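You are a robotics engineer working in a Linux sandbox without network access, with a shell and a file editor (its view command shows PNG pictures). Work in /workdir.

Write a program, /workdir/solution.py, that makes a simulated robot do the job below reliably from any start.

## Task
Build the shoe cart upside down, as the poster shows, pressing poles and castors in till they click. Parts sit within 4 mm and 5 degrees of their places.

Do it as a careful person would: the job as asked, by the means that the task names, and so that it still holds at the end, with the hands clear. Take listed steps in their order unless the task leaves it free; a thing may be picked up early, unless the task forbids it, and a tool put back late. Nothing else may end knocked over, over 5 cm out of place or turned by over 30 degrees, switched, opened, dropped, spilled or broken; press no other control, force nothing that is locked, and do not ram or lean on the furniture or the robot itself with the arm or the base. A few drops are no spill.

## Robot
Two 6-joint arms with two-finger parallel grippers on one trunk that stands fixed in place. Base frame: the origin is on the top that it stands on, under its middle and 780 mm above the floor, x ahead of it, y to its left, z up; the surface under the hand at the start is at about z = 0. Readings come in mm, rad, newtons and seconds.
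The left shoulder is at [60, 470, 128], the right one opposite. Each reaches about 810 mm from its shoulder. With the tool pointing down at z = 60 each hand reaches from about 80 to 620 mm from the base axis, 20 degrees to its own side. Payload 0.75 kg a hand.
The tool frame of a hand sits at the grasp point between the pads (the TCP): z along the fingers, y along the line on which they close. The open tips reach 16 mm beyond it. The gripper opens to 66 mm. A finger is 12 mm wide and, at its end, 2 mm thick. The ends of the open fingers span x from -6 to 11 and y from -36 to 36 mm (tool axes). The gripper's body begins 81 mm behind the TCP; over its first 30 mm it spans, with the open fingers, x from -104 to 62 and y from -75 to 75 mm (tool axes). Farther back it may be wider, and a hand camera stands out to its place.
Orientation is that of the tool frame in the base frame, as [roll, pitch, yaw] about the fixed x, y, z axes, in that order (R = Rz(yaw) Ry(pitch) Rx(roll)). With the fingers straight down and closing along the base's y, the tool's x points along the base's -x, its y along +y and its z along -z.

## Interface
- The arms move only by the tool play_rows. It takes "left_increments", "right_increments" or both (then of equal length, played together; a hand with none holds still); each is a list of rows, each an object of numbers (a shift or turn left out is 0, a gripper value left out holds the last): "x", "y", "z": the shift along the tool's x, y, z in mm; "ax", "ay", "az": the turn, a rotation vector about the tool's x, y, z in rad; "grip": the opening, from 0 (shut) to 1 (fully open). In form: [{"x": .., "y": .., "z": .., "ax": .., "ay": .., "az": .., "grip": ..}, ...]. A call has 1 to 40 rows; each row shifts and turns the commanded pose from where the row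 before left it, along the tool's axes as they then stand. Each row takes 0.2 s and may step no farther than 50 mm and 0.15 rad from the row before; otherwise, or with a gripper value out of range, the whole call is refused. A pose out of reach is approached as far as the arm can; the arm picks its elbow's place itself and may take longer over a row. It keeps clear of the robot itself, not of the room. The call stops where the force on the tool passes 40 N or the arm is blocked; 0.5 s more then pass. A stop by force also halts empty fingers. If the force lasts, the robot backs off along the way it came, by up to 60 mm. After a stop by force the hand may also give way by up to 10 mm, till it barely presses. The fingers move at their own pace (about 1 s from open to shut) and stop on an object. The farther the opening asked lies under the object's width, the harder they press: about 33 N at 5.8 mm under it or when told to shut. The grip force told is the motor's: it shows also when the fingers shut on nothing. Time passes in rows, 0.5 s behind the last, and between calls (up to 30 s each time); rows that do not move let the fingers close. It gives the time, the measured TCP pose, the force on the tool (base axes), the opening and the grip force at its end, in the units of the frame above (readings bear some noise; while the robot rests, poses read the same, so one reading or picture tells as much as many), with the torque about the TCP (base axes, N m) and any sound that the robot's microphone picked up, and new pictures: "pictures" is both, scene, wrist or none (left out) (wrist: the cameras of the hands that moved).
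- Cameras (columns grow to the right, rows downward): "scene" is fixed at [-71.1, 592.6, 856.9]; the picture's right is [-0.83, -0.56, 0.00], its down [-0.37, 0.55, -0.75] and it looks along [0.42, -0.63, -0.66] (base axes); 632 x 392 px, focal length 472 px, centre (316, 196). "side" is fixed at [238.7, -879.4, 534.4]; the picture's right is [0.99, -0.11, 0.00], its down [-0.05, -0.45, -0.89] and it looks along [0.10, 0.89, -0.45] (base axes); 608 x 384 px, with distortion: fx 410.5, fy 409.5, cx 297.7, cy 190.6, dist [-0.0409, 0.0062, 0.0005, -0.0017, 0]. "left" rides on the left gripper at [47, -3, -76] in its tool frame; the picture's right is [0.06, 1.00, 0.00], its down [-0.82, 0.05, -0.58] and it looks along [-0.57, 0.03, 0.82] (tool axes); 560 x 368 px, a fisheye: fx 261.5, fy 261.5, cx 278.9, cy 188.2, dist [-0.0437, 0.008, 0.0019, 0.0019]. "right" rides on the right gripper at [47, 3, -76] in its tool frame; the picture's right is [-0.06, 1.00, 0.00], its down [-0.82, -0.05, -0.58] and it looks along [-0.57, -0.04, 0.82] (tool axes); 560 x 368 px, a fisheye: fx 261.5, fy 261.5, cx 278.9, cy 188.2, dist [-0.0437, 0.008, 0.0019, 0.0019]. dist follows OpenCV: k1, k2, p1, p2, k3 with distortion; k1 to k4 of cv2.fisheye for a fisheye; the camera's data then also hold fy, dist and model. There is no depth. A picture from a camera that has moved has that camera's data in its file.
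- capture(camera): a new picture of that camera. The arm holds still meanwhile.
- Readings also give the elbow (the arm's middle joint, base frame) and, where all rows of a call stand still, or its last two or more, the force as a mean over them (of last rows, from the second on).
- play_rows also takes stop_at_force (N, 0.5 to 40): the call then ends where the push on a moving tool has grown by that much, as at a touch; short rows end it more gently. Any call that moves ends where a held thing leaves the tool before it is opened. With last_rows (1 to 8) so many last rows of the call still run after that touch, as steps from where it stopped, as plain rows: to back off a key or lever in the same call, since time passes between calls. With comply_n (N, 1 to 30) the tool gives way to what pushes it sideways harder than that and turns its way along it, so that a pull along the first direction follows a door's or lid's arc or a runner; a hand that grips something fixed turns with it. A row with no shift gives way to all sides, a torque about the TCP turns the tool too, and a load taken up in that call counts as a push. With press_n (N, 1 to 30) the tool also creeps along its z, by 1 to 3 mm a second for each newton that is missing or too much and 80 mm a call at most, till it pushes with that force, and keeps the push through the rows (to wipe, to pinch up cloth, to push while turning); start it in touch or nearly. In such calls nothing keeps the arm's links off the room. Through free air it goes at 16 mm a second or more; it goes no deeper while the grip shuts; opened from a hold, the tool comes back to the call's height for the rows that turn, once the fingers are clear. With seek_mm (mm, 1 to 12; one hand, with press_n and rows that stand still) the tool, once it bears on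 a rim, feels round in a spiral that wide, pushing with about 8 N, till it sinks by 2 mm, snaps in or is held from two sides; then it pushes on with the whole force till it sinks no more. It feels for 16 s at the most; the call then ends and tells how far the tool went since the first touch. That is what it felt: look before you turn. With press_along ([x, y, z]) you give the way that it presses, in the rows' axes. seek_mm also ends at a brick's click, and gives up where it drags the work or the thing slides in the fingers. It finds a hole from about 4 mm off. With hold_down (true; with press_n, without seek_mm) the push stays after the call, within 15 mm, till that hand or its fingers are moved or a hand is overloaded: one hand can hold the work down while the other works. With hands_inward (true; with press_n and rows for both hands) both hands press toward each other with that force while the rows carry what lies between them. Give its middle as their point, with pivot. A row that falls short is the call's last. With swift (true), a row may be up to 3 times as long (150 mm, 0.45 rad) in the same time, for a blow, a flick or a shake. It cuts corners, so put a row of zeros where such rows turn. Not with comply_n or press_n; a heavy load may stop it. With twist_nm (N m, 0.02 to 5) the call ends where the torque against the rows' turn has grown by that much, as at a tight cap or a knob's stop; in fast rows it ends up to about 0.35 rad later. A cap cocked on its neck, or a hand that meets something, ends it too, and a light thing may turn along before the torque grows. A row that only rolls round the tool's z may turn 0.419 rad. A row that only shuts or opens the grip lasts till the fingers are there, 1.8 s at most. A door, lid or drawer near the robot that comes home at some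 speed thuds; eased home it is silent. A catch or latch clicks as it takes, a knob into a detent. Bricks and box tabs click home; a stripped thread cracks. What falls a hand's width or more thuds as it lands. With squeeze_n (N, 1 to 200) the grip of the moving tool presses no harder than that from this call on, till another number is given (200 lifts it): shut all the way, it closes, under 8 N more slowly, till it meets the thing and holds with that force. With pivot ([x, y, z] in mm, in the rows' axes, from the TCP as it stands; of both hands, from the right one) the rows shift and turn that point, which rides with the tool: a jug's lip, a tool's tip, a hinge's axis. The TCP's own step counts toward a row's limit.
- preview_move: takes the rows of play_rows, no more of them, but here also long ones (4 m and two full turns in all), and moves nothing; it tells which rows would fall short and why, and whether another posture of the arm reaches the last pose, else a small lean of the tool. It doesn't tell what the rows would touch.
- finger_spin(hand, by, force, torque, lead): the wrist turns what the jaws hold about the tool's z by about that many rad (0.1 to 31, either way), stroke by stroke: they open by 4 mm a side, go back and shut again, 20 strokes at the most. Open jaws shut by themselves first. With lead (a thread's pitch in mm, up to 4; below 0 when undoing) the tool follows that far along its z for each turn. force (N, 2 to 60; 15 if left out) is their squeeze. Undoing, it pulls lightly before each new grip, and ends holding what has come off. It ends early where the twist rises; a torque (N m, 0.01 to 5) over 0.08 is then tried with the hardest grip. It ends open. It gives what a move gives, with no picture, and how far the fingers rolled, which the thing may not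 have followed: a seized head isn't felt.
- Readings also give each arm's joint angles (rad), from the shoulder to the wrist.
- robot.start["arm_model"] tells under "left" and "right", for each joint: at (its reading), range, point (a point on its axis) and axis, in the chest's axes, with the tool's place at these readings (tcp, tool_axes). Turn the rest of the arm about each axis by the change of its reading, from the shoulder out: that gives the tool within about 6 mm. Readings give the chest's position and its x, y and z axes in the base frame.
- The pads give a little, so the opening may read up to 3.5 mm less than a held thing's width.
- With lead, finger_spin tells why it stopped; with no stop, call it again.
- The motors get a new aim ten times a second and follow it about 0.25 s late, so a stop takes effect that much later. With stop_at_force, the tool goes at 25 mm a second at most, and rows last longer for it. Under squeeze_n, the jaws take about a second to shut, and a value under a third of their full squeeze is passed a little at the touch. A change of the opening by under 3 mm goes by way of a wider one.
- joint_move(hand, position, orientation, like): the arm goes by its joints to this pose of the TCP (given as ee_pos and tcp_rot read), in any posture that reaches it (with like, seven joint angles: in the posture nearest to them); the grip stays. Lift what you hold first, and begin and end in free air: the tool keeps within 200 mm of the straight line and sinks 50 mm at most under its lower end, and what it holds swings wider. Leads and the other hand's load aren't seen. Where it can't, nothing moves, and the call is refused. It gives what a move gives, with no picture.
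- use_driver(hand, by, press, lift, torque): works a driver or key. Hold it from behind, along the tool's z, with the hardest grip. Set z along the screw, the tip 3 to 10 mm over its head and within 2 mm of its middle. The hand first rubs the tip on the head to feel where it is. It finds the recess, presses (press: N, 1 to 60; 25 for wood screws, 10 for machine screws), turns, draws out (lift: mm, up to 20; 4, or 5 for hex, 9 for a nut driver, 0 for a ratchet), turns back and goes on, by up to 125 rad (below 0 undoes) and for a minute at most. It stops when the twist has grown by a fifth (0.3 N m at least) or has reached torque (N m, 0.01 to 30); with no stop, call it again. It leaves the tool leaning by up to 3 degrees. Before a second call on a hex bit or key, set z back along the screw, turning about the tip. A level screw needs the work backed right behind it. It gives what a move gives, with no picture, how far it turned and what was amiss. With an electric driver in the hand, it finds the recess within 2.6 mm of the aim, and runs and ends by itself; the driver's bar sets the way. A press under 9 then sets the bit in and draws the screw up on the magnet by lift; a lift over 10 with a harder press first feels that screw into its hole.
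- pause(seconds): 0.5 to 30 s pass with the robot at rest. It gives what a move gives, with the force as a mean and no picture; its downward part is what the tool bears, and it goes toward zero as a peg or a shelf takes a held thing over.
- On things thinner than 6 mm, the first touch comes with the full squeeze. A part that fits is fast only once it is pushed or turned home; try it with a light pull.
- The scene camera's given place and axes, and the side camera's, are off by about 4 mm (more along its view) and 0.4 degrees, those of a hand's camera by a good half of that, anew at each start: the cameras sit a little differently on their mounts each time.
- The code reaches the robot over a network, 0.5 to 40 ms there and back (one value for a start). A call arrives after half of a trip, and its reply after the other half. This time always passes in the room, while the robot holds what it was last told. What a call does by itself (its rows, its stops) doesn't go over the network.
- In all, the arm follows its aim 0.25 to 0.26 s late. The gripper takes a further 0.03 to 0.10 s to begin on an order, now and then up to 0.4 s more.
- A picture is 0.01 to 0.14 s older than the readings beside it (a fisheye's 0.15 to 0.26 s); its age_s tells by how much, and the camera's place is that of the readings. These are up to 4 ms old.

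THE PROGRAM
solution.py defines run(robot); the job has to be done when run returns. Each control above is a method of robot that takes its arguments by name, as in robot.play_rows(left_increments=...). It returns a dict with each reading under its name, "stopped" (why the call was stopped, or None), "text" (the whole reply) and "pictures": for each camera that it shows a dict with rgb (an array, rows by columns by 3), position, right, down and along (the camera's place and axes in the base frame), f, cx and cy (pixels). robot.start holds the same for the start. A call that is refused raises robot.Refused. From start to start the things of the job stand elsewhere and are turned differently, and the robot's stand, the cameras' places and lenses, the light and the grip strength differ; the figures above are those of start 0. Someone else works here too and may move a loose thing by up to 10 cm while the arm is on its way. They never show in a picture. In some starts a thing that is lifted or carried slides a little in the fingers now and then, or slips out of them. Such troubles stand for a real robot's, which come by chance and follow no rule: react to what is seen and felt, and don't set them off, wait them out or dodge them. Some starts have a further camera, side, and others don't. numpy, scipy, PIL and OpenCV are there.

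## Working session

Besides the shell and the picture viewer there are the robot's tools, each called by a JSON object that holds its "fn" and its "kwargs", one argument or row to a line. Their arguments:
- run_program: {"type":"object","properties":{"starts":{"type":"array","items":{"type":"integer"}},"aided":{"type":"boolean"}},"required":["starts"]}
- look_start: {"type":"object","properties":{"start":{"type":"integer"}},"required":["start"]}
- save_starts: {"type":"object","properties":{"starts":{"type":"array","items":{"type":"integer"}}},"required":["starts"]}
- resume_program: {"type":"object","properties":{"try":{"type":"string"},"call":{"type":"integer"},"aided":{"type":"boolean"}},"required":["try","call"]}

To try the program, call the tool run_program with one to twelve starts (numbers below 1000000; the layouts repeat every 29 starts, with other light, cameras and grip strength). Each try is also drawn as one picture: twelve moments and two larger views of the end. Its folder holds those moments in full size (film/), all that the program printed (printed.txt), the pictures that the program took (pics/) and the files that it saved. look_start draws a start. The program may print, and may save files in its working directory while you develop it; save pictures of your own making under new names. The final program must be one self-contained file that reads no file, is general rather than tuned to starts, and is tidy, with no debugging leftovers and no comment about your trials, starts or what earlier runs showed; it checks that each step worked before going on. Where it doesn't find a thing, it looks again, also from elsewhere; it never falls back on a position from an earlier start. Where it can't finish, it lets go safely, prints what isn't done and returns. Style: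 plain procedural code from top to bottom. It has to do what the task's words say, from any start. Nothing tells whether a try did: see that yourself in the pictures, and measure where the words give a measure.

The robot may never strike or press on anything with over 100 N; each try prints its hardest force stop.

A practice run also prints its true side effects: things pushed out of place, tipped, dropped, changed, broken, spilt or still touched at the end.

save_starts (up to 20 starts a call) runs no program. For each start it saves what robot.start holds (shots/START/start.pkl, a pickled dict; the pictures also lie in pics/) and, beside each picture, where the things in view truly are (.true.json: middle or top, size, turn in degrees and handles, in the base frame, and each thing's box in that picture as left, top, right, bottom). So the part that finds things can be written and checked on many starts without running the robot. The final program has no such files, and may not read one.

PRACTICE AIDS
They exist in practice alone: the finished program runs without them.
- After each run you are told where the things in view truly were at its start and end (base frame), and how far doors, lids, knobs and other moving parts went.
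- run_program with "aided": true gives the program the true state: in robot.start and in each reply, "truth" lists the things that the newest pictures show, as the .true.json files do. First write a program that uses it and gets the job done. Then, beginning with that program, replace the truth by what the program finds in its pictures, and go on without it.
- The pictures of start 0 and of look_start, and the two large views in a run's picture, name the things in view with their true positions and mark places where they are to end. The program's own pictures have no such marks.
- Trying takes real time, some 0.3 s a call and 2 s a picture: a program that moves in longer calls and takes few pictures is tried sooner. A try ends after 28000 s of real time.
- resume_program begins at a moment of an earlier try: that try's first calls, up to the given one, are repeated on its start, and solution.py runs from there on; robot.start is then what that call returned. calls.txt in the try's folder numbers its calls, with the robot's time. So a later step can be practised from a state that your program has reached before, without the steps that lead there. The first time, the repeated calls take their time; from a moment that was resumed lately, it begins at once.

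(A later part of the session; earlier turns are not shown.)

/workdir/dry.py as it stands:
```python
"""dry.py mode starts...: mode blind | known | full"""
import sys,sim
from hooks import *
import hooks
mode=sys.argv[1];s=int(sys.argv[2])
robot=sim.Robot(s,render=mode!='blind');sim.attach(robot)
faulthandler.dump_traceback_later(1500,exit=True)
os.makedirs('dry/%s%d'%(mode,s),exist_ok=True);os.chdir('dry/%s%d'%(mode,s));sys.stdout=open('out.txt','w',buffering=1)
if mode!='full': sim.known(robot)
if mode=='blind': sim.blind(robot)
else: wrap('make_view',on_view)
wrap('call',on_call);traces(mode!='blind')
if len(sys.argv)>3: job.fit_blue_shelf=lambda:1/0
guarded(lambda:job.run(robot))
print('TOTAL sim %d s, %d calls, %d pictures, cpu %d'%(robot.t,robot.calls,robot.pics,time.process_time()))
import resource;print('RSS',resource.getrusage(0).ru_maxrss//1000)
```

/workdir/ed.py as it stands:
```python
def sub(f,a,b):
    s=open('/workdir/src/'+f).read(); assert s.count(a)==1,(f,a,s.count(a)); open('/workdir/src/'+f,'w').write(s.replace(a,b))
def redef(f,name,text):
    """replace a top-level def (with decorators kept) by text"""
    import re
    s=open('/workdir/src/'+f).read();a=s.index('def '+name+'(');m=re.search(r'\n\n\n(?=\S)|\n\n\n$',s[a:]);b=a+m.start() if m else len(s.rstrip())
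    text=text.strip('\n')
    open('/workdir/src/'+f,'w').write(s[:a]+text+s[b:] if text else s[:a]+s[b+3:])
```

```bash
cd /workdir; ls; wc -l src/*; cat dryall.sh; cat solution.py
```

```text
__pycache__
base.py
build.py
cal0.pkl
cal6.pkl
castors.pkl
close.pkl
core.py
data.py
dev.py
dry
dry.py
dryall.sh
e.py
e1.py
e2.py
e3.py
e4.py
e5.py
e6.py
e7.py
e8.py
e9.py
ed.py
exp.py
hooks.py
job.py
layouts.pkl
layouts2.pkl
mont.py
mot.py
o5.txt
o6.txt
obs.pkl
off.py
pics
rep.py
runs
see.py
shots
sim.py
slides.pkl
solution.py
src
src_bak1
src_bak2
src_bak3
src_bak4
src_bak5
src_bak6
start0
survey.pkl
t1.py
t10.py
t11.py
t12.py
t13.py
t14.py
t15.py
t15b.py
t16.py
t17.py
t18.py
t19.py
t2.py
t20.py
t21.py
t22.py
t23.py
t24.py
t25.py
t26.py
t27.py
t28.py
t29.py
t3.py
t30.py
t31.py
t32.py
t33.py
t34.py
t35.py
t4.py
t40.py
t41.py
t42.py
t43.py
t5.py
t50.py
t51.py
t52.py
t53.py
t54.py
t55.py
t56.py
t57.py
t58.py
t6.py
t60.py
t61.py
t62.py
t63.py
t64.py
t65.py
t7.py
t70.py
t71.py
t72.py
t73.py
t74.py
t75.py
t76.py
t77.py
t8.py
t80.py
t81.py
t82.py
t83.py
t84.py
t85.py
t86.py
t87.py
t88.py
t89.py
t9.py
t90.py
t91.py
t92.py
t93.py
t94.py
t95.py
t96.py
t97.py
t98.py
t99.py
tab.py
v
vis.py
   112 src/10_geometry.py
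   159 src/20_shapes.py
   106 src/30_arm.py
   161 src/40_paths.py
   156 src/50_motion.py
   317 src/60_vision.py
   232 src/70_find.py
   111 src/75_calibrate.py
   129 src/78_survey.py
   175 src/80_grips.py
   228 src/82_pick.py
   272 src/84_fit.py
   216 src/86_shelf.py
   154 src/95_job.py
  2528 total
mode=$1; shift
printf '%s\n' "$@" | xargs -P2 -I{} timeout 560 python dry.py $mode {}
for s in "$@"; do echo "== $s: $(grep -c hand_over dry/$mode$s/out.txt) hand-overs; $(tail -1 dry/$mode$s/out.txt); miss $(grep ENTER dry/$mode$s/out.txt | sed 's/.*miss \[\([0-9. ]*\)\].*/\1/' | tr '\n' ' ')"; grep -E 'trying|giving|CLOSE|Error|elsewhere|LET GO' dry/$mode$s/out.txt | cut -c1-150| sed 's/CLOSE arm \([a-z]*\).*/CLOSE \1/' | uniq -c; done
import sys;sys.path.insert(0,'/workdir')
from hooks import *
def run(robot):
    start(3100);traces();castor_logs();guarded(lambda:job.run(robot))
```

```bash
cd /workdir; cat src/84_fit.py
```

```text
# ---------------------------------------------------------------- fitting a part to the cart

CLICKING = ("pole", "castor")
PUSH = {"pole": 14, "blue shelf": 8, "sleeve": 6, "castor": 14}  # N, the most that is used
LOWEST = {"pole": -16, "blue shelf": 1, "sleeve": 1, "castor": -7}  # how far it is led, over its seat
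HOVER = 8  # how far over the rim a part is lined up


def cart_about(pivot, slack, turn):
    return thing([S.white] + [p for p in S.parts if p.on == "cart"], pivot, np.repeat([slack, turn], 3))


def narrowed(view, point, radius):
    """The view with no more than what lies round the point."""
    local = apply(inv(view.pose), [point])[0]
    rows, columns = np.indices(view.usable.shape)
    x, y = project(view.lens, local)
    near = np.hypot(columns - x, rows - y) < radius * view.lens["f"] / norm(local)
    return Record(**{**vars(view), "usable": view.usable * near, "spread": view.spread / 4})


def places_in(view, item, point, radius):
    """The likeliest shifts of a thing across a view, judged round its point, each with its merit."""
    axes = np.linalg.svd([point - view.pose[:3, 3]])[2][1:]
    shifts, result = grid(*[steps(-24, 24, 1.2)] * 2) @ axes, []
    doubts = (norm(shifts, axis=1) / 70) ** 2
    merits = agreement([narrowed(view, point, radius)], item, at(shifts), 1.2) - doubts
    for _ in range(4):
        k = merits.argmax()
        merits[norm(shifts - shifts[k], axis=1) < 4] = -np.inf
        found = judged([narrowed(view, point + shifts[k], radius)],
                       with_pose(item, at(shifts[k]) @ item.pose), (3, 2, 2))
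        result.append((found.poses[0, :3, 3] - point, found.merit - doubts[k]))
    return result


def offset_between(views, ends, rims):
    """Where an end lies from a rim, given where each view shows them; and how far the views disagree."""
    rays = unit(ends - column(views, "pose")[:, :3, 3])
    across = np.eye(3) - rays[:, None] * rays[..., None]
    seen = np.einsum("nij,nj->ni", across, ends - rims)
    offset = np.linalg.solve(across.sum(0) + 1e-6 * np.eye(3), seen.sum(0))
    return offset, norm(across @ offset - seen)


def sight(part, corner, own, side):
    """Measure a held part, and give its seat in the same arm's frame.

    Its own hand's view and one from the side each tell how the part's end and the seat's rim
    lie to each other across that view, which no error of the camera's place spoils.
    """
    hand, views = part.on, [held_still(own), held_still(side)]
    check_hold(hand)
    part.pose = inv(tool(hand)) @ search(views[:1], in_fingers(part)).places[0]
    seat = seat_of(part.kind, corner)
    end, rim = place_of(part)[:3, 3], (seat @ shift(z=ENTRY[part.kind]))[:3, 3]
    held, cart = thing([part], place_of(part), np.repeat([2, .01], 3)), cart_about(at(rim), 2, .005)
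    choices = []
    for picks in product(places_in(views[1], held, end, 60), *[places_in(v, cart, rim, 32) for v in views]):
        shifts = np.array([np.zeros(3)] + [move for move, _ in picks]).reshape(2, 2, 3)
        offset, doubt = offset_between(views, end + shifts[0], rim + shifts[1])
        choices.append((sum(merit for _, merit in picks) - (doubt / 8) ** 2, shifts[0, 1], offset))
    _, side_error, offset = max(choices, key=lambda choice: choice[0])
    side, cart = with_pose(side, at(-side_error) @ side.pose), with_pose(cart, at(end - offset))
    views[1] = held_still(side)
    fits = [fit([narrowed(view, end - offset / 2, 22 + norm(offset) / 2)], [held, cart], (3, 2, 2))
            for view in views]
    offset, doubt = offset_between(views, *column(fits, "poses")[..., :3, 3].transpose(1, 0, 2))
    if column(fits, "scores").mean(0).min() < .25 or doubt > 4:
        S.last_seen["white shelf"] = middle_of(S.white)
        raise Trouble(f"the {part.kind} or its seat is not seen")
    part.pose = inv(tool(hand)) @ fit([views[0], side], [in_fingers(part, .7, OTHER[hand])], (4, 3, 2, 2)).places[0]
    return at(place_of(part)[:3, 3] - offset - rim) @ seat


def home_for(part, seat):
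    """The tool pose at which the held part would sit on the seat, turned as little as may be."""
    R = inv(seat) @ place_of(part)
    spin = np.arctan2(R[1, 0] - R[0, 1], R[0, 0] + R[1, 1])
    return seat @ rz(np.pi * round(spin / np.pi) if part is S.blue else spin) @ inv(part.pose)


def height_over(seat, part):
    return (inv(seat) @ place_of(part))[2, 3]


def off_middle(seat, part):
    return norm((inv(seat) @ place_of(part))[:2, 3])


def poise(part, seat):
    """Bring the part just over its seat's rim. Gives the ways in which the joints are to go on."""
    ends = np.c_[SOCKETS, np.zeros(4)] if part is S.blue else [(0, 0, 0)]
    hover = raised(home_for(part, seat), ENTRY[part.kind] + HOVER)
    return settle(part.on, hover, -seat[:3, 2], apply(part.pose, ends), *((1.5, 9) if part is S.blue else (.9,)))


def push_toward(hand, T, way, force):
    """Command the tool to T, and so far beyond that it pushes with the force if it is held there."""
    q = reach(hand, T)
    drive(hand, [q + lead(hand, q, way) + S.trim[hand] + bend_under(hand, q, force)] * 2, 4)


def press(part, seat, way):
    """Lead the part down onto its seat, pushing harder as it is held up, though only lightly
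    while it is still on the rim. Gives how far it has stayed over the seat."""
    hand, entry, clicks, down = part.on, ENTRY[part.kind], S.clicks, -seat[:3, 2]
    give = down @ jacobian(hand, S.q[hand]).T @ bend_under(hand, S.q[hand], down)  # mm / N
    home, push, height, aside = inv(seat) @ home_for(part, seat), 0, height_over(seat, part), np.zeros(2)
    for _ in range(30):
        inside = height < entry - 4
        step = np.clip(5 * give, 2.5, 9 if inside and height > 7 else 4)
        aim = seat @ shift(*aside, min(height, entry + 1) - step) @ home
        push_toward(hand, aim, way, push * down)
        last, height = height, height_over(seat, part)
        if S.clicks > clicks:
            break
        push += 4 * (last - height < 1 or push > 8)
        if push > (PUSH[part.kind] if inside else min(PUSH[part.kind], 8)) or height < LOWEST[part.kind]:
            break
        if part.kind == "castor":  # it only clicks when it is in the middle of the sleeve's bore
            aside = np.clip(aside - .5 * (inv(seat) @ place_of(part))[:2, 3], -3, 3)
    if S.clicks <= clicks:
        relax(hand)
    elif part.kind != "castor":
        push_toward(hand, raised(tool(hand), -.5), way, 0 * down)
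    elif push * give > 15:  # a castor is easily prised loose, so it is pushed till it is let go
        push_toward(hand, aim, way, 15 / give * down)
    return height


def ease_up(hand):
    """Lift the hand by some millimetres, however its joints stick."""
    start = tool(hand)
    for rise in (3.5, 6.5, 10):
        if tool(hand)[2, 3] < start[2, 3] + 2.5:
            glide(hand, raised(start, rise), 6)


def line_up(part, measure, aside):
    """Poise the part over its seat, or so far aside of it, by repeated measures. Gives the seat and
    the joints' ways. The first measure tells the height best, as part and rim still show apart."""
    heights = []
    for k in range(4):
        seat = measure()
        heights.append(seat[2, 3])
        seat[2, 3] = np.clip(seat[2, 3], heights[0] - 3, heights[0] + 3)
        off = off_middle(seat, part)
        way = poise(part, seat @ shift(*aside))
        if k and off < 4.5:
            break
    if off_middle(seat, part) > 8:
        take_up(part.on)
        raise Trouble(f"the {part.kind} cannot be lined up")
    return seat, way


def seat_part(part, seat, way, is_home):
    """Press the part home and open the fingers; gives whether it has stayed there.

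    A castor that is in its sleeve but not fast is pressed again, and every other time it is first
    taken anew to free it of strain. Before that it is lifted off the catch, which could throw it out.
    """
    hand = part.on
    for k in range(5):
        try:
            height = press(part, seat, way)
        except Trouble as trouble:
            print(trouble)
            height = height_over(seat, part)
        if not is_home(height):
            if part.kind != "castor":
                return False
            ease_up(hand)
            if not (is_home(height) or -3 < height < 5):
                return False
            if is_home(height) or k % 2 == 0:  # it may have clicked just now, and lifted the sleeve
                continue
        set_fingers(hand, part.grip.width + SPARE)
        if part.kind not in CLICKING or is_home(height):
            return True
        shut(hand)
        check_hold(hand)
    return False


def bring_home(part, measure, is_home):
    """Line the part up and press it home, as often as it takes. Gives the seat."""
    hand, entry = part.on, ENTRY[part.kind]
    for aside in ((0, 0), (0, 0), (1.2, 0), (-.8, 1), (-.8, -1), (0, 0)):
        seat, way = line_up(part, measure, aside)
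        if seat_part(part, seat @ shift(*aside), way, is_home):
            return seat
        check_hold(hand)
        glide(hand, raised(tool(hand), entry + HOVER + 6 - height_over(seat, part)), 6)
    raise Trouble(f"the {part.kind} does not go home")


def leave(part, pose):
    """Take the opened fingers off a part that now has that pose in the cart."""
    hand = part.on
    part.on, part.pose, S.held[hand] = "cart", pose, None
    withdraw(hand)


def swept(part, home):
    """The bodies that an arm and its part will pass through on the way home and back."""
    postures = reach(part.on, np.array([home, backed(home, 45), raised(home, ENTRY[part.kind])]))
    return [b for q in postures for b in arm_bodies(part.on, q)] + [(SHAPES[part.kind], home @ part.pose)]


def follow_cart(corner, seat):
    """Move the cart's model part of the way to where that corner has been found."""
    arm, error = np.r_[SOCKETS[corner], 0], (inv(S.white.pose) @ seat)[:2, 3] - SOCKETS[corner]
    turned = np.cross(arm, np.r_[error, 0])[2] / (arm @ arm)
    S.white.pose = S.white.pose @ shift(*.3 * error) @ rz(.25 * turned)


def is_seen(part, view):
    """Whether the view shows the part where it is taken to be."""
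    view = registered(view, cart_about(at(middle_of(part)), 7, .01))[0]
    return judged([held_still(view)], loose(part, place_of(part), 1.5, .02), (3, 2, 2)).merit > .4


def insert(part, corner):
    """Fit the held part at its corner while the other hand watches, and let go of it."""
    hand, kind, watcher, clicks = part.on, part.kind, OTHER[part.on], S.clicks
    turned = FITTING[kind][fitting_costs(hand, kind, [present_grip(part)], corner).argmin()]
    home = seat_of(kind, corner) @ turned @ inv(part.pose)
    if turned[2, 2] < 0:
        part.pose = part.pose @ END_OVER_END
    rest(watcher)
    travel(hand, reach(hand, raised(home, ENTRY[kind] + 28)))
    point, eye = (seat_of(kind, corner) @ shift(z=ENTRY[kind] + 8))[:3, 3], (tool(hand) @ S.mount[hand])[:3, 3]
    views = (look_at(watcher, point, distance, (8, 55), [eye], avoid=swept(part, home)) for distance in (130, 200, 300))
    fresh = [next((view for view in views if view), None)]
    if not fresh[0]:
        raise Trouble(f"the {kind}'s seat cannot be watched")

    def measure():
        return sight(part, corner, *(take(hand) + [fresh.pop()] if fresh else take(hand, watcher)))

    def is_home(height):
        return S.clicks > clicks if kind in CLICKING else height < 7

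    try:
        seat = bring_home(part, measure, is_home)
    except Trouble:
        for sleeve in of_kind("sleeve", "cart"):
            if sleeve.corner == corner and not is_seen(sleeve, take(watcher)[0]):
                lose(sleeve)
        raise
    part.corner = corner
    leave(part, shift(*SOCKETS[corner], SEAT[kind]) @ inv(seat) @ home_for(part, seat) @ part.pose)
    follow_cart(corner, seat)
    if kind not in CLICKING and not is_seen(part, take(watcher)[0]):
        lose(part)
        raise Trouble(f"the {kind} has not stayed on its pole")


def deliver(part, corner, onward, new_grip):
    """Hand the part over, once at least for a new grip, till a hand can fit it; then fit it."""
    for k in range(5):
        held = present_grip(part)
        passing = taking_costs(part.kind, held) + onward[OTHER[part.on]][:, None]
        fitting = fitting_costs(part.on, part.kind, [held], corner).min()
        if fitting + HOPELESS * (new_grip and k == 0) < passing.min():
            return insert(part, corner)
        hand_over(part, passing + (part.misses - 1) * S.random.random(passing.shape))
    raise Trouble(f"found no grip to fit the {part.kind} with")
```

```bash
cd /workdir; python - <<'E'
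from ed import *
sub('84_fit.py','elif push * give > 15:','elif push * give > 22:')
sub('84_fit.py','15 / give * down','22 / give * down')
E
python -c "import build"; timeout 250 bash dryall.sh blind 13 8; nproc
```

```text
== 13: 2 hand-overs; RSS 212; miss 0.9 0.7 0.7 0.7 1.6 1.4 0.9 0.5 4.8 0.6 1. 1. 1.2 1.8 5.2 1.1 5.8 0.9 0.7 
      1    LET GO sleeve [ 548. -330.    2.]
      1    LET GO castor [ 549. -282.   21.]
== 8: 1 hand-overs; RSS 202; miss 1.4 1.3 0.8 0.8 1.1 1.4 0.5 1.  5.9 0.5 0.7 5.1 0.9 0.2 0.8 0.9 5. 0.6 0.5 
      1    LET GO sleeve [ 116. -267.    2.]
2
Traceback (most recent call last):
  File "/workdir/dry.py", line 2, in <module>
    import sys,sim
  File "/workdir/sim.py", line 5, in <module>
    cv2.setNumThreads(1)
    ^^^
NameError: name 'cv2' is not defined
```

```bash
cd /workdir; head -12 sim.py; head -30 job.py; grep -n "cv2" job.py | head; cat build.py; cat dry.py | head -20
```

```text
"""dev: a crude stand-in for the robot, with a renderer, to shake out the logic offline"""
import os;os.environ['OMP_NUM_THREADS']='1'
import sys,pickle,time,copy,tab,build,job
from job import *
cv2.setNumThreads(1)
def rgb_of(t): return 190*np.exp(np.linalg.solve(np.array([[1/3,1,-.5],[1/3,0,1],[1/3,-1,-.5]]).T,np.array(t,float)))-8
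def world(s,rng):
    P=[];CS=pickle.load(open('/workdir/castors.pkl','rb'));cs=[p for r,ns,p in CS]
    T=tab.things(s)
    for t in T:
        c=np.array(t['centre'],float);n=t['name'];Y=rz(t.get('yaw',0)*DEG)
        if n=='castor sleeve': k,p='sleeve',at(c)@(np.eye(4) if t['tilt']<20 or t['tilt']>160 else Y@rx(90*DEG))@shift(z=-17)
"""Builds the shoe cart upside down: four poles into the white shelf, the blue shelf onto the
poles, then a sleeve and a castor at each corner.

Everything is located by fitting shape models to the edges in the pictures. The same fits
calibrate the arms, and guide each part onto its seat while the free hand's camera watches.
Lengths are in mm, angles in rad, and poses are 4x4 matrices (or stacks of them).
"""
from functools import lru_cache
from itertools import permutations, product
from types import SimpleNamespace as Record

import cv2
import numpy as np
from numpy.linalg import inv, norm
from scipy.optimize import least_squares
from scipy.spatial import ConvexHull
from scipy.spatial.transform import Rotation

DEG = np.pi / 180
S = Record()  # all that is known of the robot and the parts; filled in by begin()


class Trouble(Exception):
    """A step did not work out."""


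class Stuck(Exception):
    """There is no use in trying again."""


12:import cv2
720:    values = cv2.remap(image, table, None, cv2.INTER_LINEAR).reshape((-1,) + image.shape[2:])
725:    return cv2.GaussianBlur(image, (0, 0), sigma)
740:        cv2.fillConvexPoly(mask, cv2.convexHull(pixels.round().astype(np.int32)), 1)
741:    return cv2.dilate(mask, cv2.getStructuringElement(cv2.MORPH_ELLIPSE, (2 * grow + 1,) * 2)) > 0
773:    dx, dy = (cv2.Sobel(view.features, -1, *d) / 8 / view.level[..., None] for d in ((1, 0), (0, 1)))
797:        fall = np.dstack([-.35 * cv2.Sobel(like, -1, *d) * view.usable for d in ((1, 0), (0, 1))])
1095:            here = cv2.filter2D(plan, -1, kernel, borderType=cv2.BORDER_CONSTANT).ravel()
import glob
src=''.join(open(f).read() for f in sorted(glob.glob('/workdir/src/[0-9]*.py'))).rstrip()+'\n'
open('/workdir/job.py','w').write(src)
"""dry.py mode starts...: mode blind | known | full"""
import sys,sim
from hooks import *
import hooks
mode=sys.argv[1];s=int(sys.argv[2])
robot=sim.Robot(s,render=mode!='blind');sim.attach(robot)
faulthandler.dump_traceback_later(1500,exit=True)
os.makedirs('dry/%s%d'%(mode,s),exist_ok=True);os.chdir('dry/%s%d'%(mode,s));sys.stdout=open('out.txt','w',buffering=1)
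if mode!='full': sim.known(robot)
if mode=='blind': sim.blind(robot)
else: wrap('make_view',on_view)
wrap('call',on_call);traces(mode!='blind')
if len(sys.argv)>3: job.fit_blue_shelf=lambda:1/0
guarded(lambda:job.run(robot))
print('TOTAL sim %d s, %d calls, %d pictures, cpu %d'%(robot.t,robot.calls,robot.pics,time.process_time()))
import resource;print('RSS',resource.getrusage(0).ru_maxrss//1000)
```

```bash
cd /workdir; ls -la dry/blind13/out.txt dry/blind8/out.txt; cat > build.py <<'E'
import glob,os
src=''.join(open(f).read() for f in sorted(glob.glob('/workdir/src/[0-9]*.py'))).rstrip()+'\n'
if open('/workdir/job.py').read()!=src: open('/workdir/job.py','w').write(src)
E
timeout 250 bash dryall.sh blind 13 8; tail -4 dry/blind13/out.txt dry/blind8/out.txt
```

```text
-rw-r--r-- 1 agent agent 10718 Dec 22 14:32 dry/blind13/out.txt
-rw-r--r-- 1 agent agent  9803 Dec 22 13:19 dry/blind8/out.txt
== 13: 2 hand-overs; RSS 213; miss 0.9 0.7 0.7 0.7 1.6 1.4 0.9 0.5 4.8 0.6 1. 1. 1.2 1.8 5.2 1.1 5.8 0.9 0.7 
      1    LET GO sleeve [ 548. -330.    2.]
      1    LET GO castor [ 549. -282.   21.]
== 8: 1 hand-overs; RSS 204; miss 1.4 1.3 0.8 0.8 1.1 1.4 0.5 1.  5.9 0.5 0.7 5.1 0.9 0.2 0.8 0.9 5. 0.6 0.5 
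      1    LET GO sleeve [ 116. -267.    2.]
tail: option used in invalid context -- 4
```

```bash
cd /workdir; cat src/95_job.py src/82_pick.py
```

```text
# ---------------------------------------------------------------- the job

def begin(robot):
    S.robot, S.reply = robot, robot.start
    S.fixed_cameras = [camera for camera in ("scene", "side") if camera in robot.start["pictures"]]
    S.random, S.clicks, S.failed_picks, S.margin = np.random.default_rng(0), 0, 0, 30
    S.clutter_height = 85  # till the parts are found, they may stand anywhere
    S.parts, S.white_tint, S.command, S.trim, S.mount = [], {}, {}, {}, {}
    S.lenses, S.last_seen = robot.start["pictures"], {}
    S.q = {hand: read_joints(hand) for hand in OTHER}
    S.errors = {hand: 0 * ERROR_SPREAD for hand in OTHER}
    S.held = {hand: None for hand in OTHER}
    for hand in OTHER:
        read = frame(Rotation.from_euler("xyz", S.reply[hand + "_tcp_rot"]).as_matrix(),
                     S.reply[hand + "_ee_pos"])
        S.mount[hand] = inv(read) @ camera_pose(S.reply["pictures"][hand])
        measure_mount(hand)
    for hand in OTHER:
        take_up(hand)
    S.white, S.blue = (new_part(kind, shift(z=-500)) for kind in ("white shelf", "blue shelf"))
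    view = make_view("scene", robot.start["pictures"]["scene"])
    guess_white(view)
    note_room([view], 0, 20)


def recover():
    """After a trouble, note what has slipped out of the hands, and lift them clear."""
    call("pause", seconds=1)
    for hand in OTHER:
        try:
            if S.held[hand]:
                check_hold(hand)
        except Trouble as trouble:
            print(trouble)


def persist(attempts, step, *arguments):
    """Try a step till it works."""
    for _ in range(attempts):
        try:
            return step(*arguments)
        except Trouble as trouble:
            print("trying again:", trouble)
            recover()
    raise Stuck(f"{step.__name__} did not work in {attempts} attempts")


def find_parts(kind):
    """Make sure that the parts of a kind that are still to be fitted are known well enough to pick."""
    for _ in range(3):
        if kind in S.last_seen or not of_kind(kind, "table"):
            survey([kind], S.last_seen.pop(kind, None))
        for part in [p for p in of_kind(kind, "table") if kind == "castor" and not p.inspected]:
            found = inspect(part)
            if found:
                part.pose, part.inspected = found.places[0], True
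            if not (found and is_free(part)):
                lose(part)
        if kind not in S.last_seen and of_kind(kind, "table"):
            return
    if not of_kind(kind, "table"):
        raise Stuck(f"no {kind} is found")


def empty_hands():
    for part in list(filter(None, S.held.values())):
        set_shelf_down() if part is S.blue else put_down(part)


def make_room(kind):
    """Lay parts elsewhere that the cart would put out of reach, even if it creeps a little."""
    cart = built_cart() + [moved(shift(x=10), one) for one in built_cart()]

    def ease(part, more_blocks=()):
        return min(picking_ways(hand, part, more_blocks).costs.min() for hand in OTHER)

    for _ in range(4):
        empty_hands()
        find_parts(kind)
        awkward = [p for p in of_kind(kind) if ease(p, cart) > 5 and ease(p, cart) > ease(p) + 2.5]
        if not awkward:
            return
        pick(*best_pick(awkward, [{hand: np.zeros(len(GRIPS[kind])) for hand in OTHER}] * len(awkward)))
    empty_hands()


def open_corners(kind):
    """The far corners come first, as parts at the near ones would be in the way."""
    return [corner for corner in range(4) if corner not in [p.corner for p in of_kind(kind, "cart")]]


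def fit_next(kind):
    """Fit a part of that kind at the first of the corners that are still open. One that keeps
    failing is handed over for a new grip, and at last laid down to be picked up anew."""
    if S.last_seen.pop("white shelf", None) is not None:
        find_again(S.white)
    held, corners = S.held["left"] or S.held["right"], open_corners(kind)
    onwards = [finishing_costs(kind, corner) for corner in corners]
    if held:
        held.misses += 1
        if held.misses % 5 and held.kind == kind:
            look_in_hand(held)
            return deliver(held, corners[0], onwards[0], held.misses % 5 == 3)
    empty_hands()
    find_parts(kind)
    part, *way = best_pick(of_kind(kind, "table"), onwards)
    pick(part, *way)
    deliver(part, corners[0], onwards[0], False)


def missing():
    """The kinds of part that are not all on the cart yet, in the poster's order."""
    return [kind for kind in SEAT if (S.blue.on != "cart" if kind == "blue shelf" else open_corners(kind))]


def build_on():
    check_time()
    kind = missing()[0]
    fit_blue_shelf() if kind == "blue shelf" else fit_next(kind)


def get_bearings():
    S.errors = {hand: 0 * ERROR_SPREAD for hand in OTHER}
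    find_shelves()
    calibrate()


def prepare():
    persist(5, get_bearings)
    for _ in range(2):
        kinds = [kind for kind in ("pole", "castor", "sleeve") if len(of_kind(kind)) < 4]
        if kinds:
            persist(3, survey, kinds)
    S.clutter_height = 45


def run(robot):
    begin(robot)
    try:
        prepare()
        persist(3, uncover_white)
        for kind in DRUMS:
            persist(5, make_room, kind)
        for _ in range(20):
            if missing():
                persist(9, build_on)
    except Stuck as reason:
        print("giving up:", reason)
    for step, *arguments in ([empty_hands], [rest, "left"], [rest, "right"]):
        try:
            persist(2, step, *arguments)
        except Stuck as reason:
            print(reason)
    print("not fitted yet: " + ", ".join(missing()) if missing() else "the cart is built")
# ---------------------------------------------------------------- picking up and handing over

def own_view(hand):
    """A new view whose camera counts as being just where its arm says."""
    return held_still(take(hand)[0])


def registered(view, item):
    """The view with its camera moved so that the thing, where it is known to be, suits the picture."""
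    found = search([held_still(view)], item)
    return with_pose(view, item.pose @ inv(found.poses[0]) @ view.pose), found.scores[0]


def tilt_slack(part, hand):
    """How freely a fit to that hand's view may tilt the part. From its end, a sleeve's tilt does not show."""
    ray = unit(middle_of(part) - (tool(hand) @ S.mount[hand])[:3, 3])
    return .1 if part.kind == "sleeve" and abs(place_of(part)[:3, 2] @ ray) > .8 else 1


def in_fingers(part, slack=1, seen_by=None):
    """A held part, which may have slid or turned between the pads."""
    tilt = .07 * tilt_slack(part, seen_by or part.on)
    return thing([part], tool(part.on), slack * np.array([3, .7, 3, .015, tilt, .015]))


def check_hold(hand):
    """Make sure that the hand still holds its part; else that is lost, somewhere below."""
    part = S.held[hand]
    if opening(hand) < max(part.grip.width - 5, 3):
        lose(part)
        set_fingers(hand, part.grip.width + SPARE)
        raise Trouble(f"the {part.kind} slipped out of the {hand} hand")


def set_free(part, pose):
    """Note that the part is in no hand any more, and where it is now."""
    S.held = {hand: None if held is part else held for hand, held in S.held.items()}
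    part.on, part.pose = "table", pose


def lose(part):
    """Note that the part has to be looked for, beginning where it last was."""
    S.last_seen[part.kind] = middle_of(part)
    set_free(part, place_of(part))
    if part is not S.blue:
        forget(part)


def look_in_hand(part):
    """See how the part sits between the fingers. A castor whose stem turns out to point quite
    another way is laid down, to be looked at anew."""
    hand, view = part.on, own_view(part.on)
    check_hold(hand)
    found = search([view], in_fingers(part))
    if found.scores[0] < .5:
        found = max(found, search([view], in_fingers(part, 3), seeds=6), key=lambda f: f.scores[0])
    part.pose = inv(tool(hand)) @ found.places[0]
    if part.kind == "castor" and found.scores[0] < .4:
        turned = max(fits_round(part, place_of(part) @ AXLE, [view]), key=lambda f: f.merit).places[0]
        if coverage([view], part, turned) > coverage([view], part, place_of(part)) + 1.5:
            part.pose = inv(tool(hand)) @ turned
            rest(OTHER[hand])
            put_down(part)
            raise Trouble("the castor was not turned as it had seemed")


def shut(hand):
    try:
        set_fingers(hand, 0)
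    except Trouble:
        glide(hand, backed(tool(hand), 2), 7)
        set_fingers(hand, 0)


def grasp(hand, part, grip):
    """Shut the fingers and make sure that they hold the part as they should."""
    shut(hand)
    if grip.width == STEM and abs(opening(hand) - STEM) > 3.8:  # on the collar, or past the stem's end
        toward_collar = grip.pose[2, :3]
        T = tool(hand) @ at(-4 * toward_collar if opening(hand) > STEM else 4 * toward_collar + [0, 0, 2])
        set_fingers(hand, STEM + SPARE)
        glide(hand, [backed(T, 12), T], 7)
        shut(hand)
    if abs(opening(hand) - grip.width) > 3.8:
        set_fingers(hand, grip.width + SPARE)
        withdraw(hand)
        raise Trouble(f"the {hand} hand did not get hold of the {part.kind}")
    S.held[hand], part.on, part.pose, part.grip = part, hand, inv(grip.pose), grip


def withdraw(hand, length=45):
    glide(hand, backed(tool(hand), length), 12)


def open_for(hand, T, width, blocks):
    """Open the fingers for a part of that width, less wide where things stand close."""
    q = reach(hand, np.array([T, backed(T, 25)]))
    wide, narrow = (arm_clearance(hand, q, min(width + spare, 66), blocks).min() for spare in (SPARE, SPARE / 2))
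    set_fingers(hand, width + (SPARE if wide > min(narrow - 1, 3) else SPARE / 2))


def approach(hand, grip, locate):
    """Bring the open fingers round a part, led by looks that tell its pose as this arm sees it.
    Gives the tool pose that was aimed at."""
    for back in (40, 32, 32):
        goal = locate() @ grip.pose
        off = norm(apply(inv(tool(hand)), [goal[:3, 3]])[0, :2])
        if back < 40 and off < 3.5:
            break
        settle(hand, backed(goal, back), goal[:3, 2], [(0, 0, 0)], 1.5)
    glide(hand, goal, 7)
    return goal


def close_in(hand, goal, width, blocks):
    """Where friction has kept the fingers short of their goal, ask for more. Where they may have
    met one of the blocks instead, ease them off it, so that they can shut."""
    short = (inv(tool(hand)) @ goal)[2, 3]
    if short > 1.8:
        free = clearance(balls_at(finger_shape(round(width)), goal), blocks) > 0
        glide(hand, backed(goal, -.6 * min(short, 5)) if free else raised(tool(hand), .3), 7)


def pick(part, hand, grip, aim):
    def locate():
        found = search([own_view(hand)], loose(part, part.pose, 6, .06 * tilt_slack(part, hand)))
        if found.scores[0] < next(least_scores):
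            lose(part)
            raise Trouble(f"the {part.kind} is not where it was")
        part.pose = found.places[0]
        return part.pose

    least_scores = iter((.42, .34, .34))
    part.misses += 1
    S.failed_picks += 1
    rest(OTHER[hand])
    open_for(hand, part.pose @ aim.pose, aim.width, obstacles(but=part))
    travel(hand, reach(hand, backed(part.pose @ aim.pose, 60)))
    close_in(hand, approach(hand, aim, locate), grip.width, obstacles(but=part))
    part.inspected = False
    grasp(hand, part, grip)
    glide(hand, raised(tool(hand), 45), 8)
    look_in_hand(part)
    S.failed_picks = 0


def meeting(part, grip):
    """Postures for the giver and, a little short of the part, the taker; or None."""
    giver, taker, n = part.on, OTHER[part.on], 8000
    T = frame(Rotation.random(n, S.random).as_matrix(), S.random.uniform((150, -220, 130), (480, 280, 520), (n, 3)))
    G = T @ part.pose @ grip.pose
    given, possible = posture(giver, np.array([T, backed(T, 45)]))
    taken, also = posture(taker, np.array([G, backed(G, 65)]))
    some = np.flatnonzero(possible.all(0) & also.all(0) & (sweep(*given) < 200) & (sweep(*taken) < 250))
    costs = 2 * (strain(given).max(0) + strain(taken).max(0)) + sweep(given[0], S.q[giver]) / 900
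    costs += T[:, 2, 3] / 250 + np.maximum(300 - T[:, 0, 3], 0) / 100  # what slips should stay on the table
    blocks = obstacles(but=part)
    some = some[(arm_clearance(giver, given[:, some], opening(giver), blocks, part, True).min(0) > 25)
                & (arm_clearance(taker, taken[:, some], 66, blocks, None, True).min(0) > 25)]
    for k in some[costs[some].argsort()][:60]:
        bulk = blocks_of(arm_bodies(giver, given[0, k])[:2] + [(PALM, T[k])])
        if arm_clearance(taker, taken[:, k], grip.width + SPARE, bulk).min() > 10:
            return given[0, k], taken[1, k]
    return None


def hand_over(part, costs):
    """Pass the part to the other hand, by the cheapest grip for which the two can meet."""
    giver, taker, kind = part.on, OTHER[part.on], part.kind
    for i, j in np.c_[np.unravel_index(costs.argsort(None)[:12], costs.shape)]:
        grip = Record(**{**vars(GRIPS[kind][i]), "pose": ALIKE[kind][j] @ GRIPS[kind][i].pose})
        postures = costs[i, j] < np.inf and meeting(part, grip)
        if postures:
            break
    else:
        raise Trouble(f"no way to hand the {kind} over")

    def locate():
        view, item = take(taker)[0], loose(part, place_of(part), 7, .06 * tilt_slack(part, taker))
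        found = fit([registered(view, item)[0]], [loose(part, place_of(part), .2, .002)])
        if found.scores[0] < .35:
            raise Trouble(f"the {taker} hand does not see the {kind}")
        return view.pose @ inv(found.cameras[0]) @ found.places[0]

    rest(taker)
    set_fingers(taker, grip.width + SPARE)
    travel(giver, postures[0])
    look_in_hand(part)
    travel(taker, postures[1])
    width = part.grip.width
    close_in(taker, approach(taker, grip, locate), grip.width, [])
    grasp(taker, part, grip)
    S.held[giver] = None
    relax(giver)
    set_fingers(giver, width + SPARE)
    withdraw(giver)
    look_in_hand(part)


def put_down(part):
    """Set a held small part on a free place of the table, clear of the cart and the shelf's way."""
    hand, kind, n = part.on, part.kind, 40000
    way = S.random.integers(len(RESTING[kind]), size=n)
    lean = S.random.random(n) ** 2 * (8 if kind == "pole" else 80) * DEG
    poses = (at(S.random.uniform((110, -380, 0), (560, 400, 0), (n, 3))) @ rz(S.random.uniform(0, 7, n)) @ rx(lean)
             @ rz(S.random.uniform(0, 7, n)) @ np.array(RESTING[kind])[way] @ S.random.choice(ALIKE[kind], n))
    balls = balls_at(SHAPES[kind], poses)
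    poses = raised(poses, 2 - (balls[..., 2] - balls[..., 3]).min(1))
    T = poses @ inv(part.pose)
    q, possible = posture(hand, np.array([T, raised(T, 70), backed(T, 45)]))
    some = np.flatnonzero(possible.all(0) & (T[:, 2, 2] < -.3) & (sweep(q, q[0]).max(0) < 300))
    blocks = obstacles(hand) + (built_cart() if kind in DRUMS else [])
    needed = [moved(S.white.pose, block((-205, 205), (-140, 600 if S.blue.on == "table" else 140), (0, 99)))]
    needed += S.clutter + [block((-999, 50), (-999, 999), (0, 99))]
    free = clearance(balls_at(SHAPES[kind], poses[some]), blocks[1:] + needed, 60)
    costs = 8 * lean[some] + way[some] + strain(q[0, some]) + (60 - free) / 12 + HOPELESS * (free < 20)
    some, costs = some[costs.argsort()[:1500]], np.sort(costs)[:1500]
    costs += tightness(arm_clearance(hand, q[:, some], opening(hand) + SPARE, blocks).min(0) - 3)
    if costs.min(initial=HOPELESS) >= HOPELESS:
        raise Trouble(f"no place to lay the {kind} down")
    best = some[costs.argmin()]
    travel(hand, q[1, best])
    glide(hand, T[best], 8)
    set_fingers(hand, part.grip.width + SPARE)
    lose(part)
    withdraw(hand)
```

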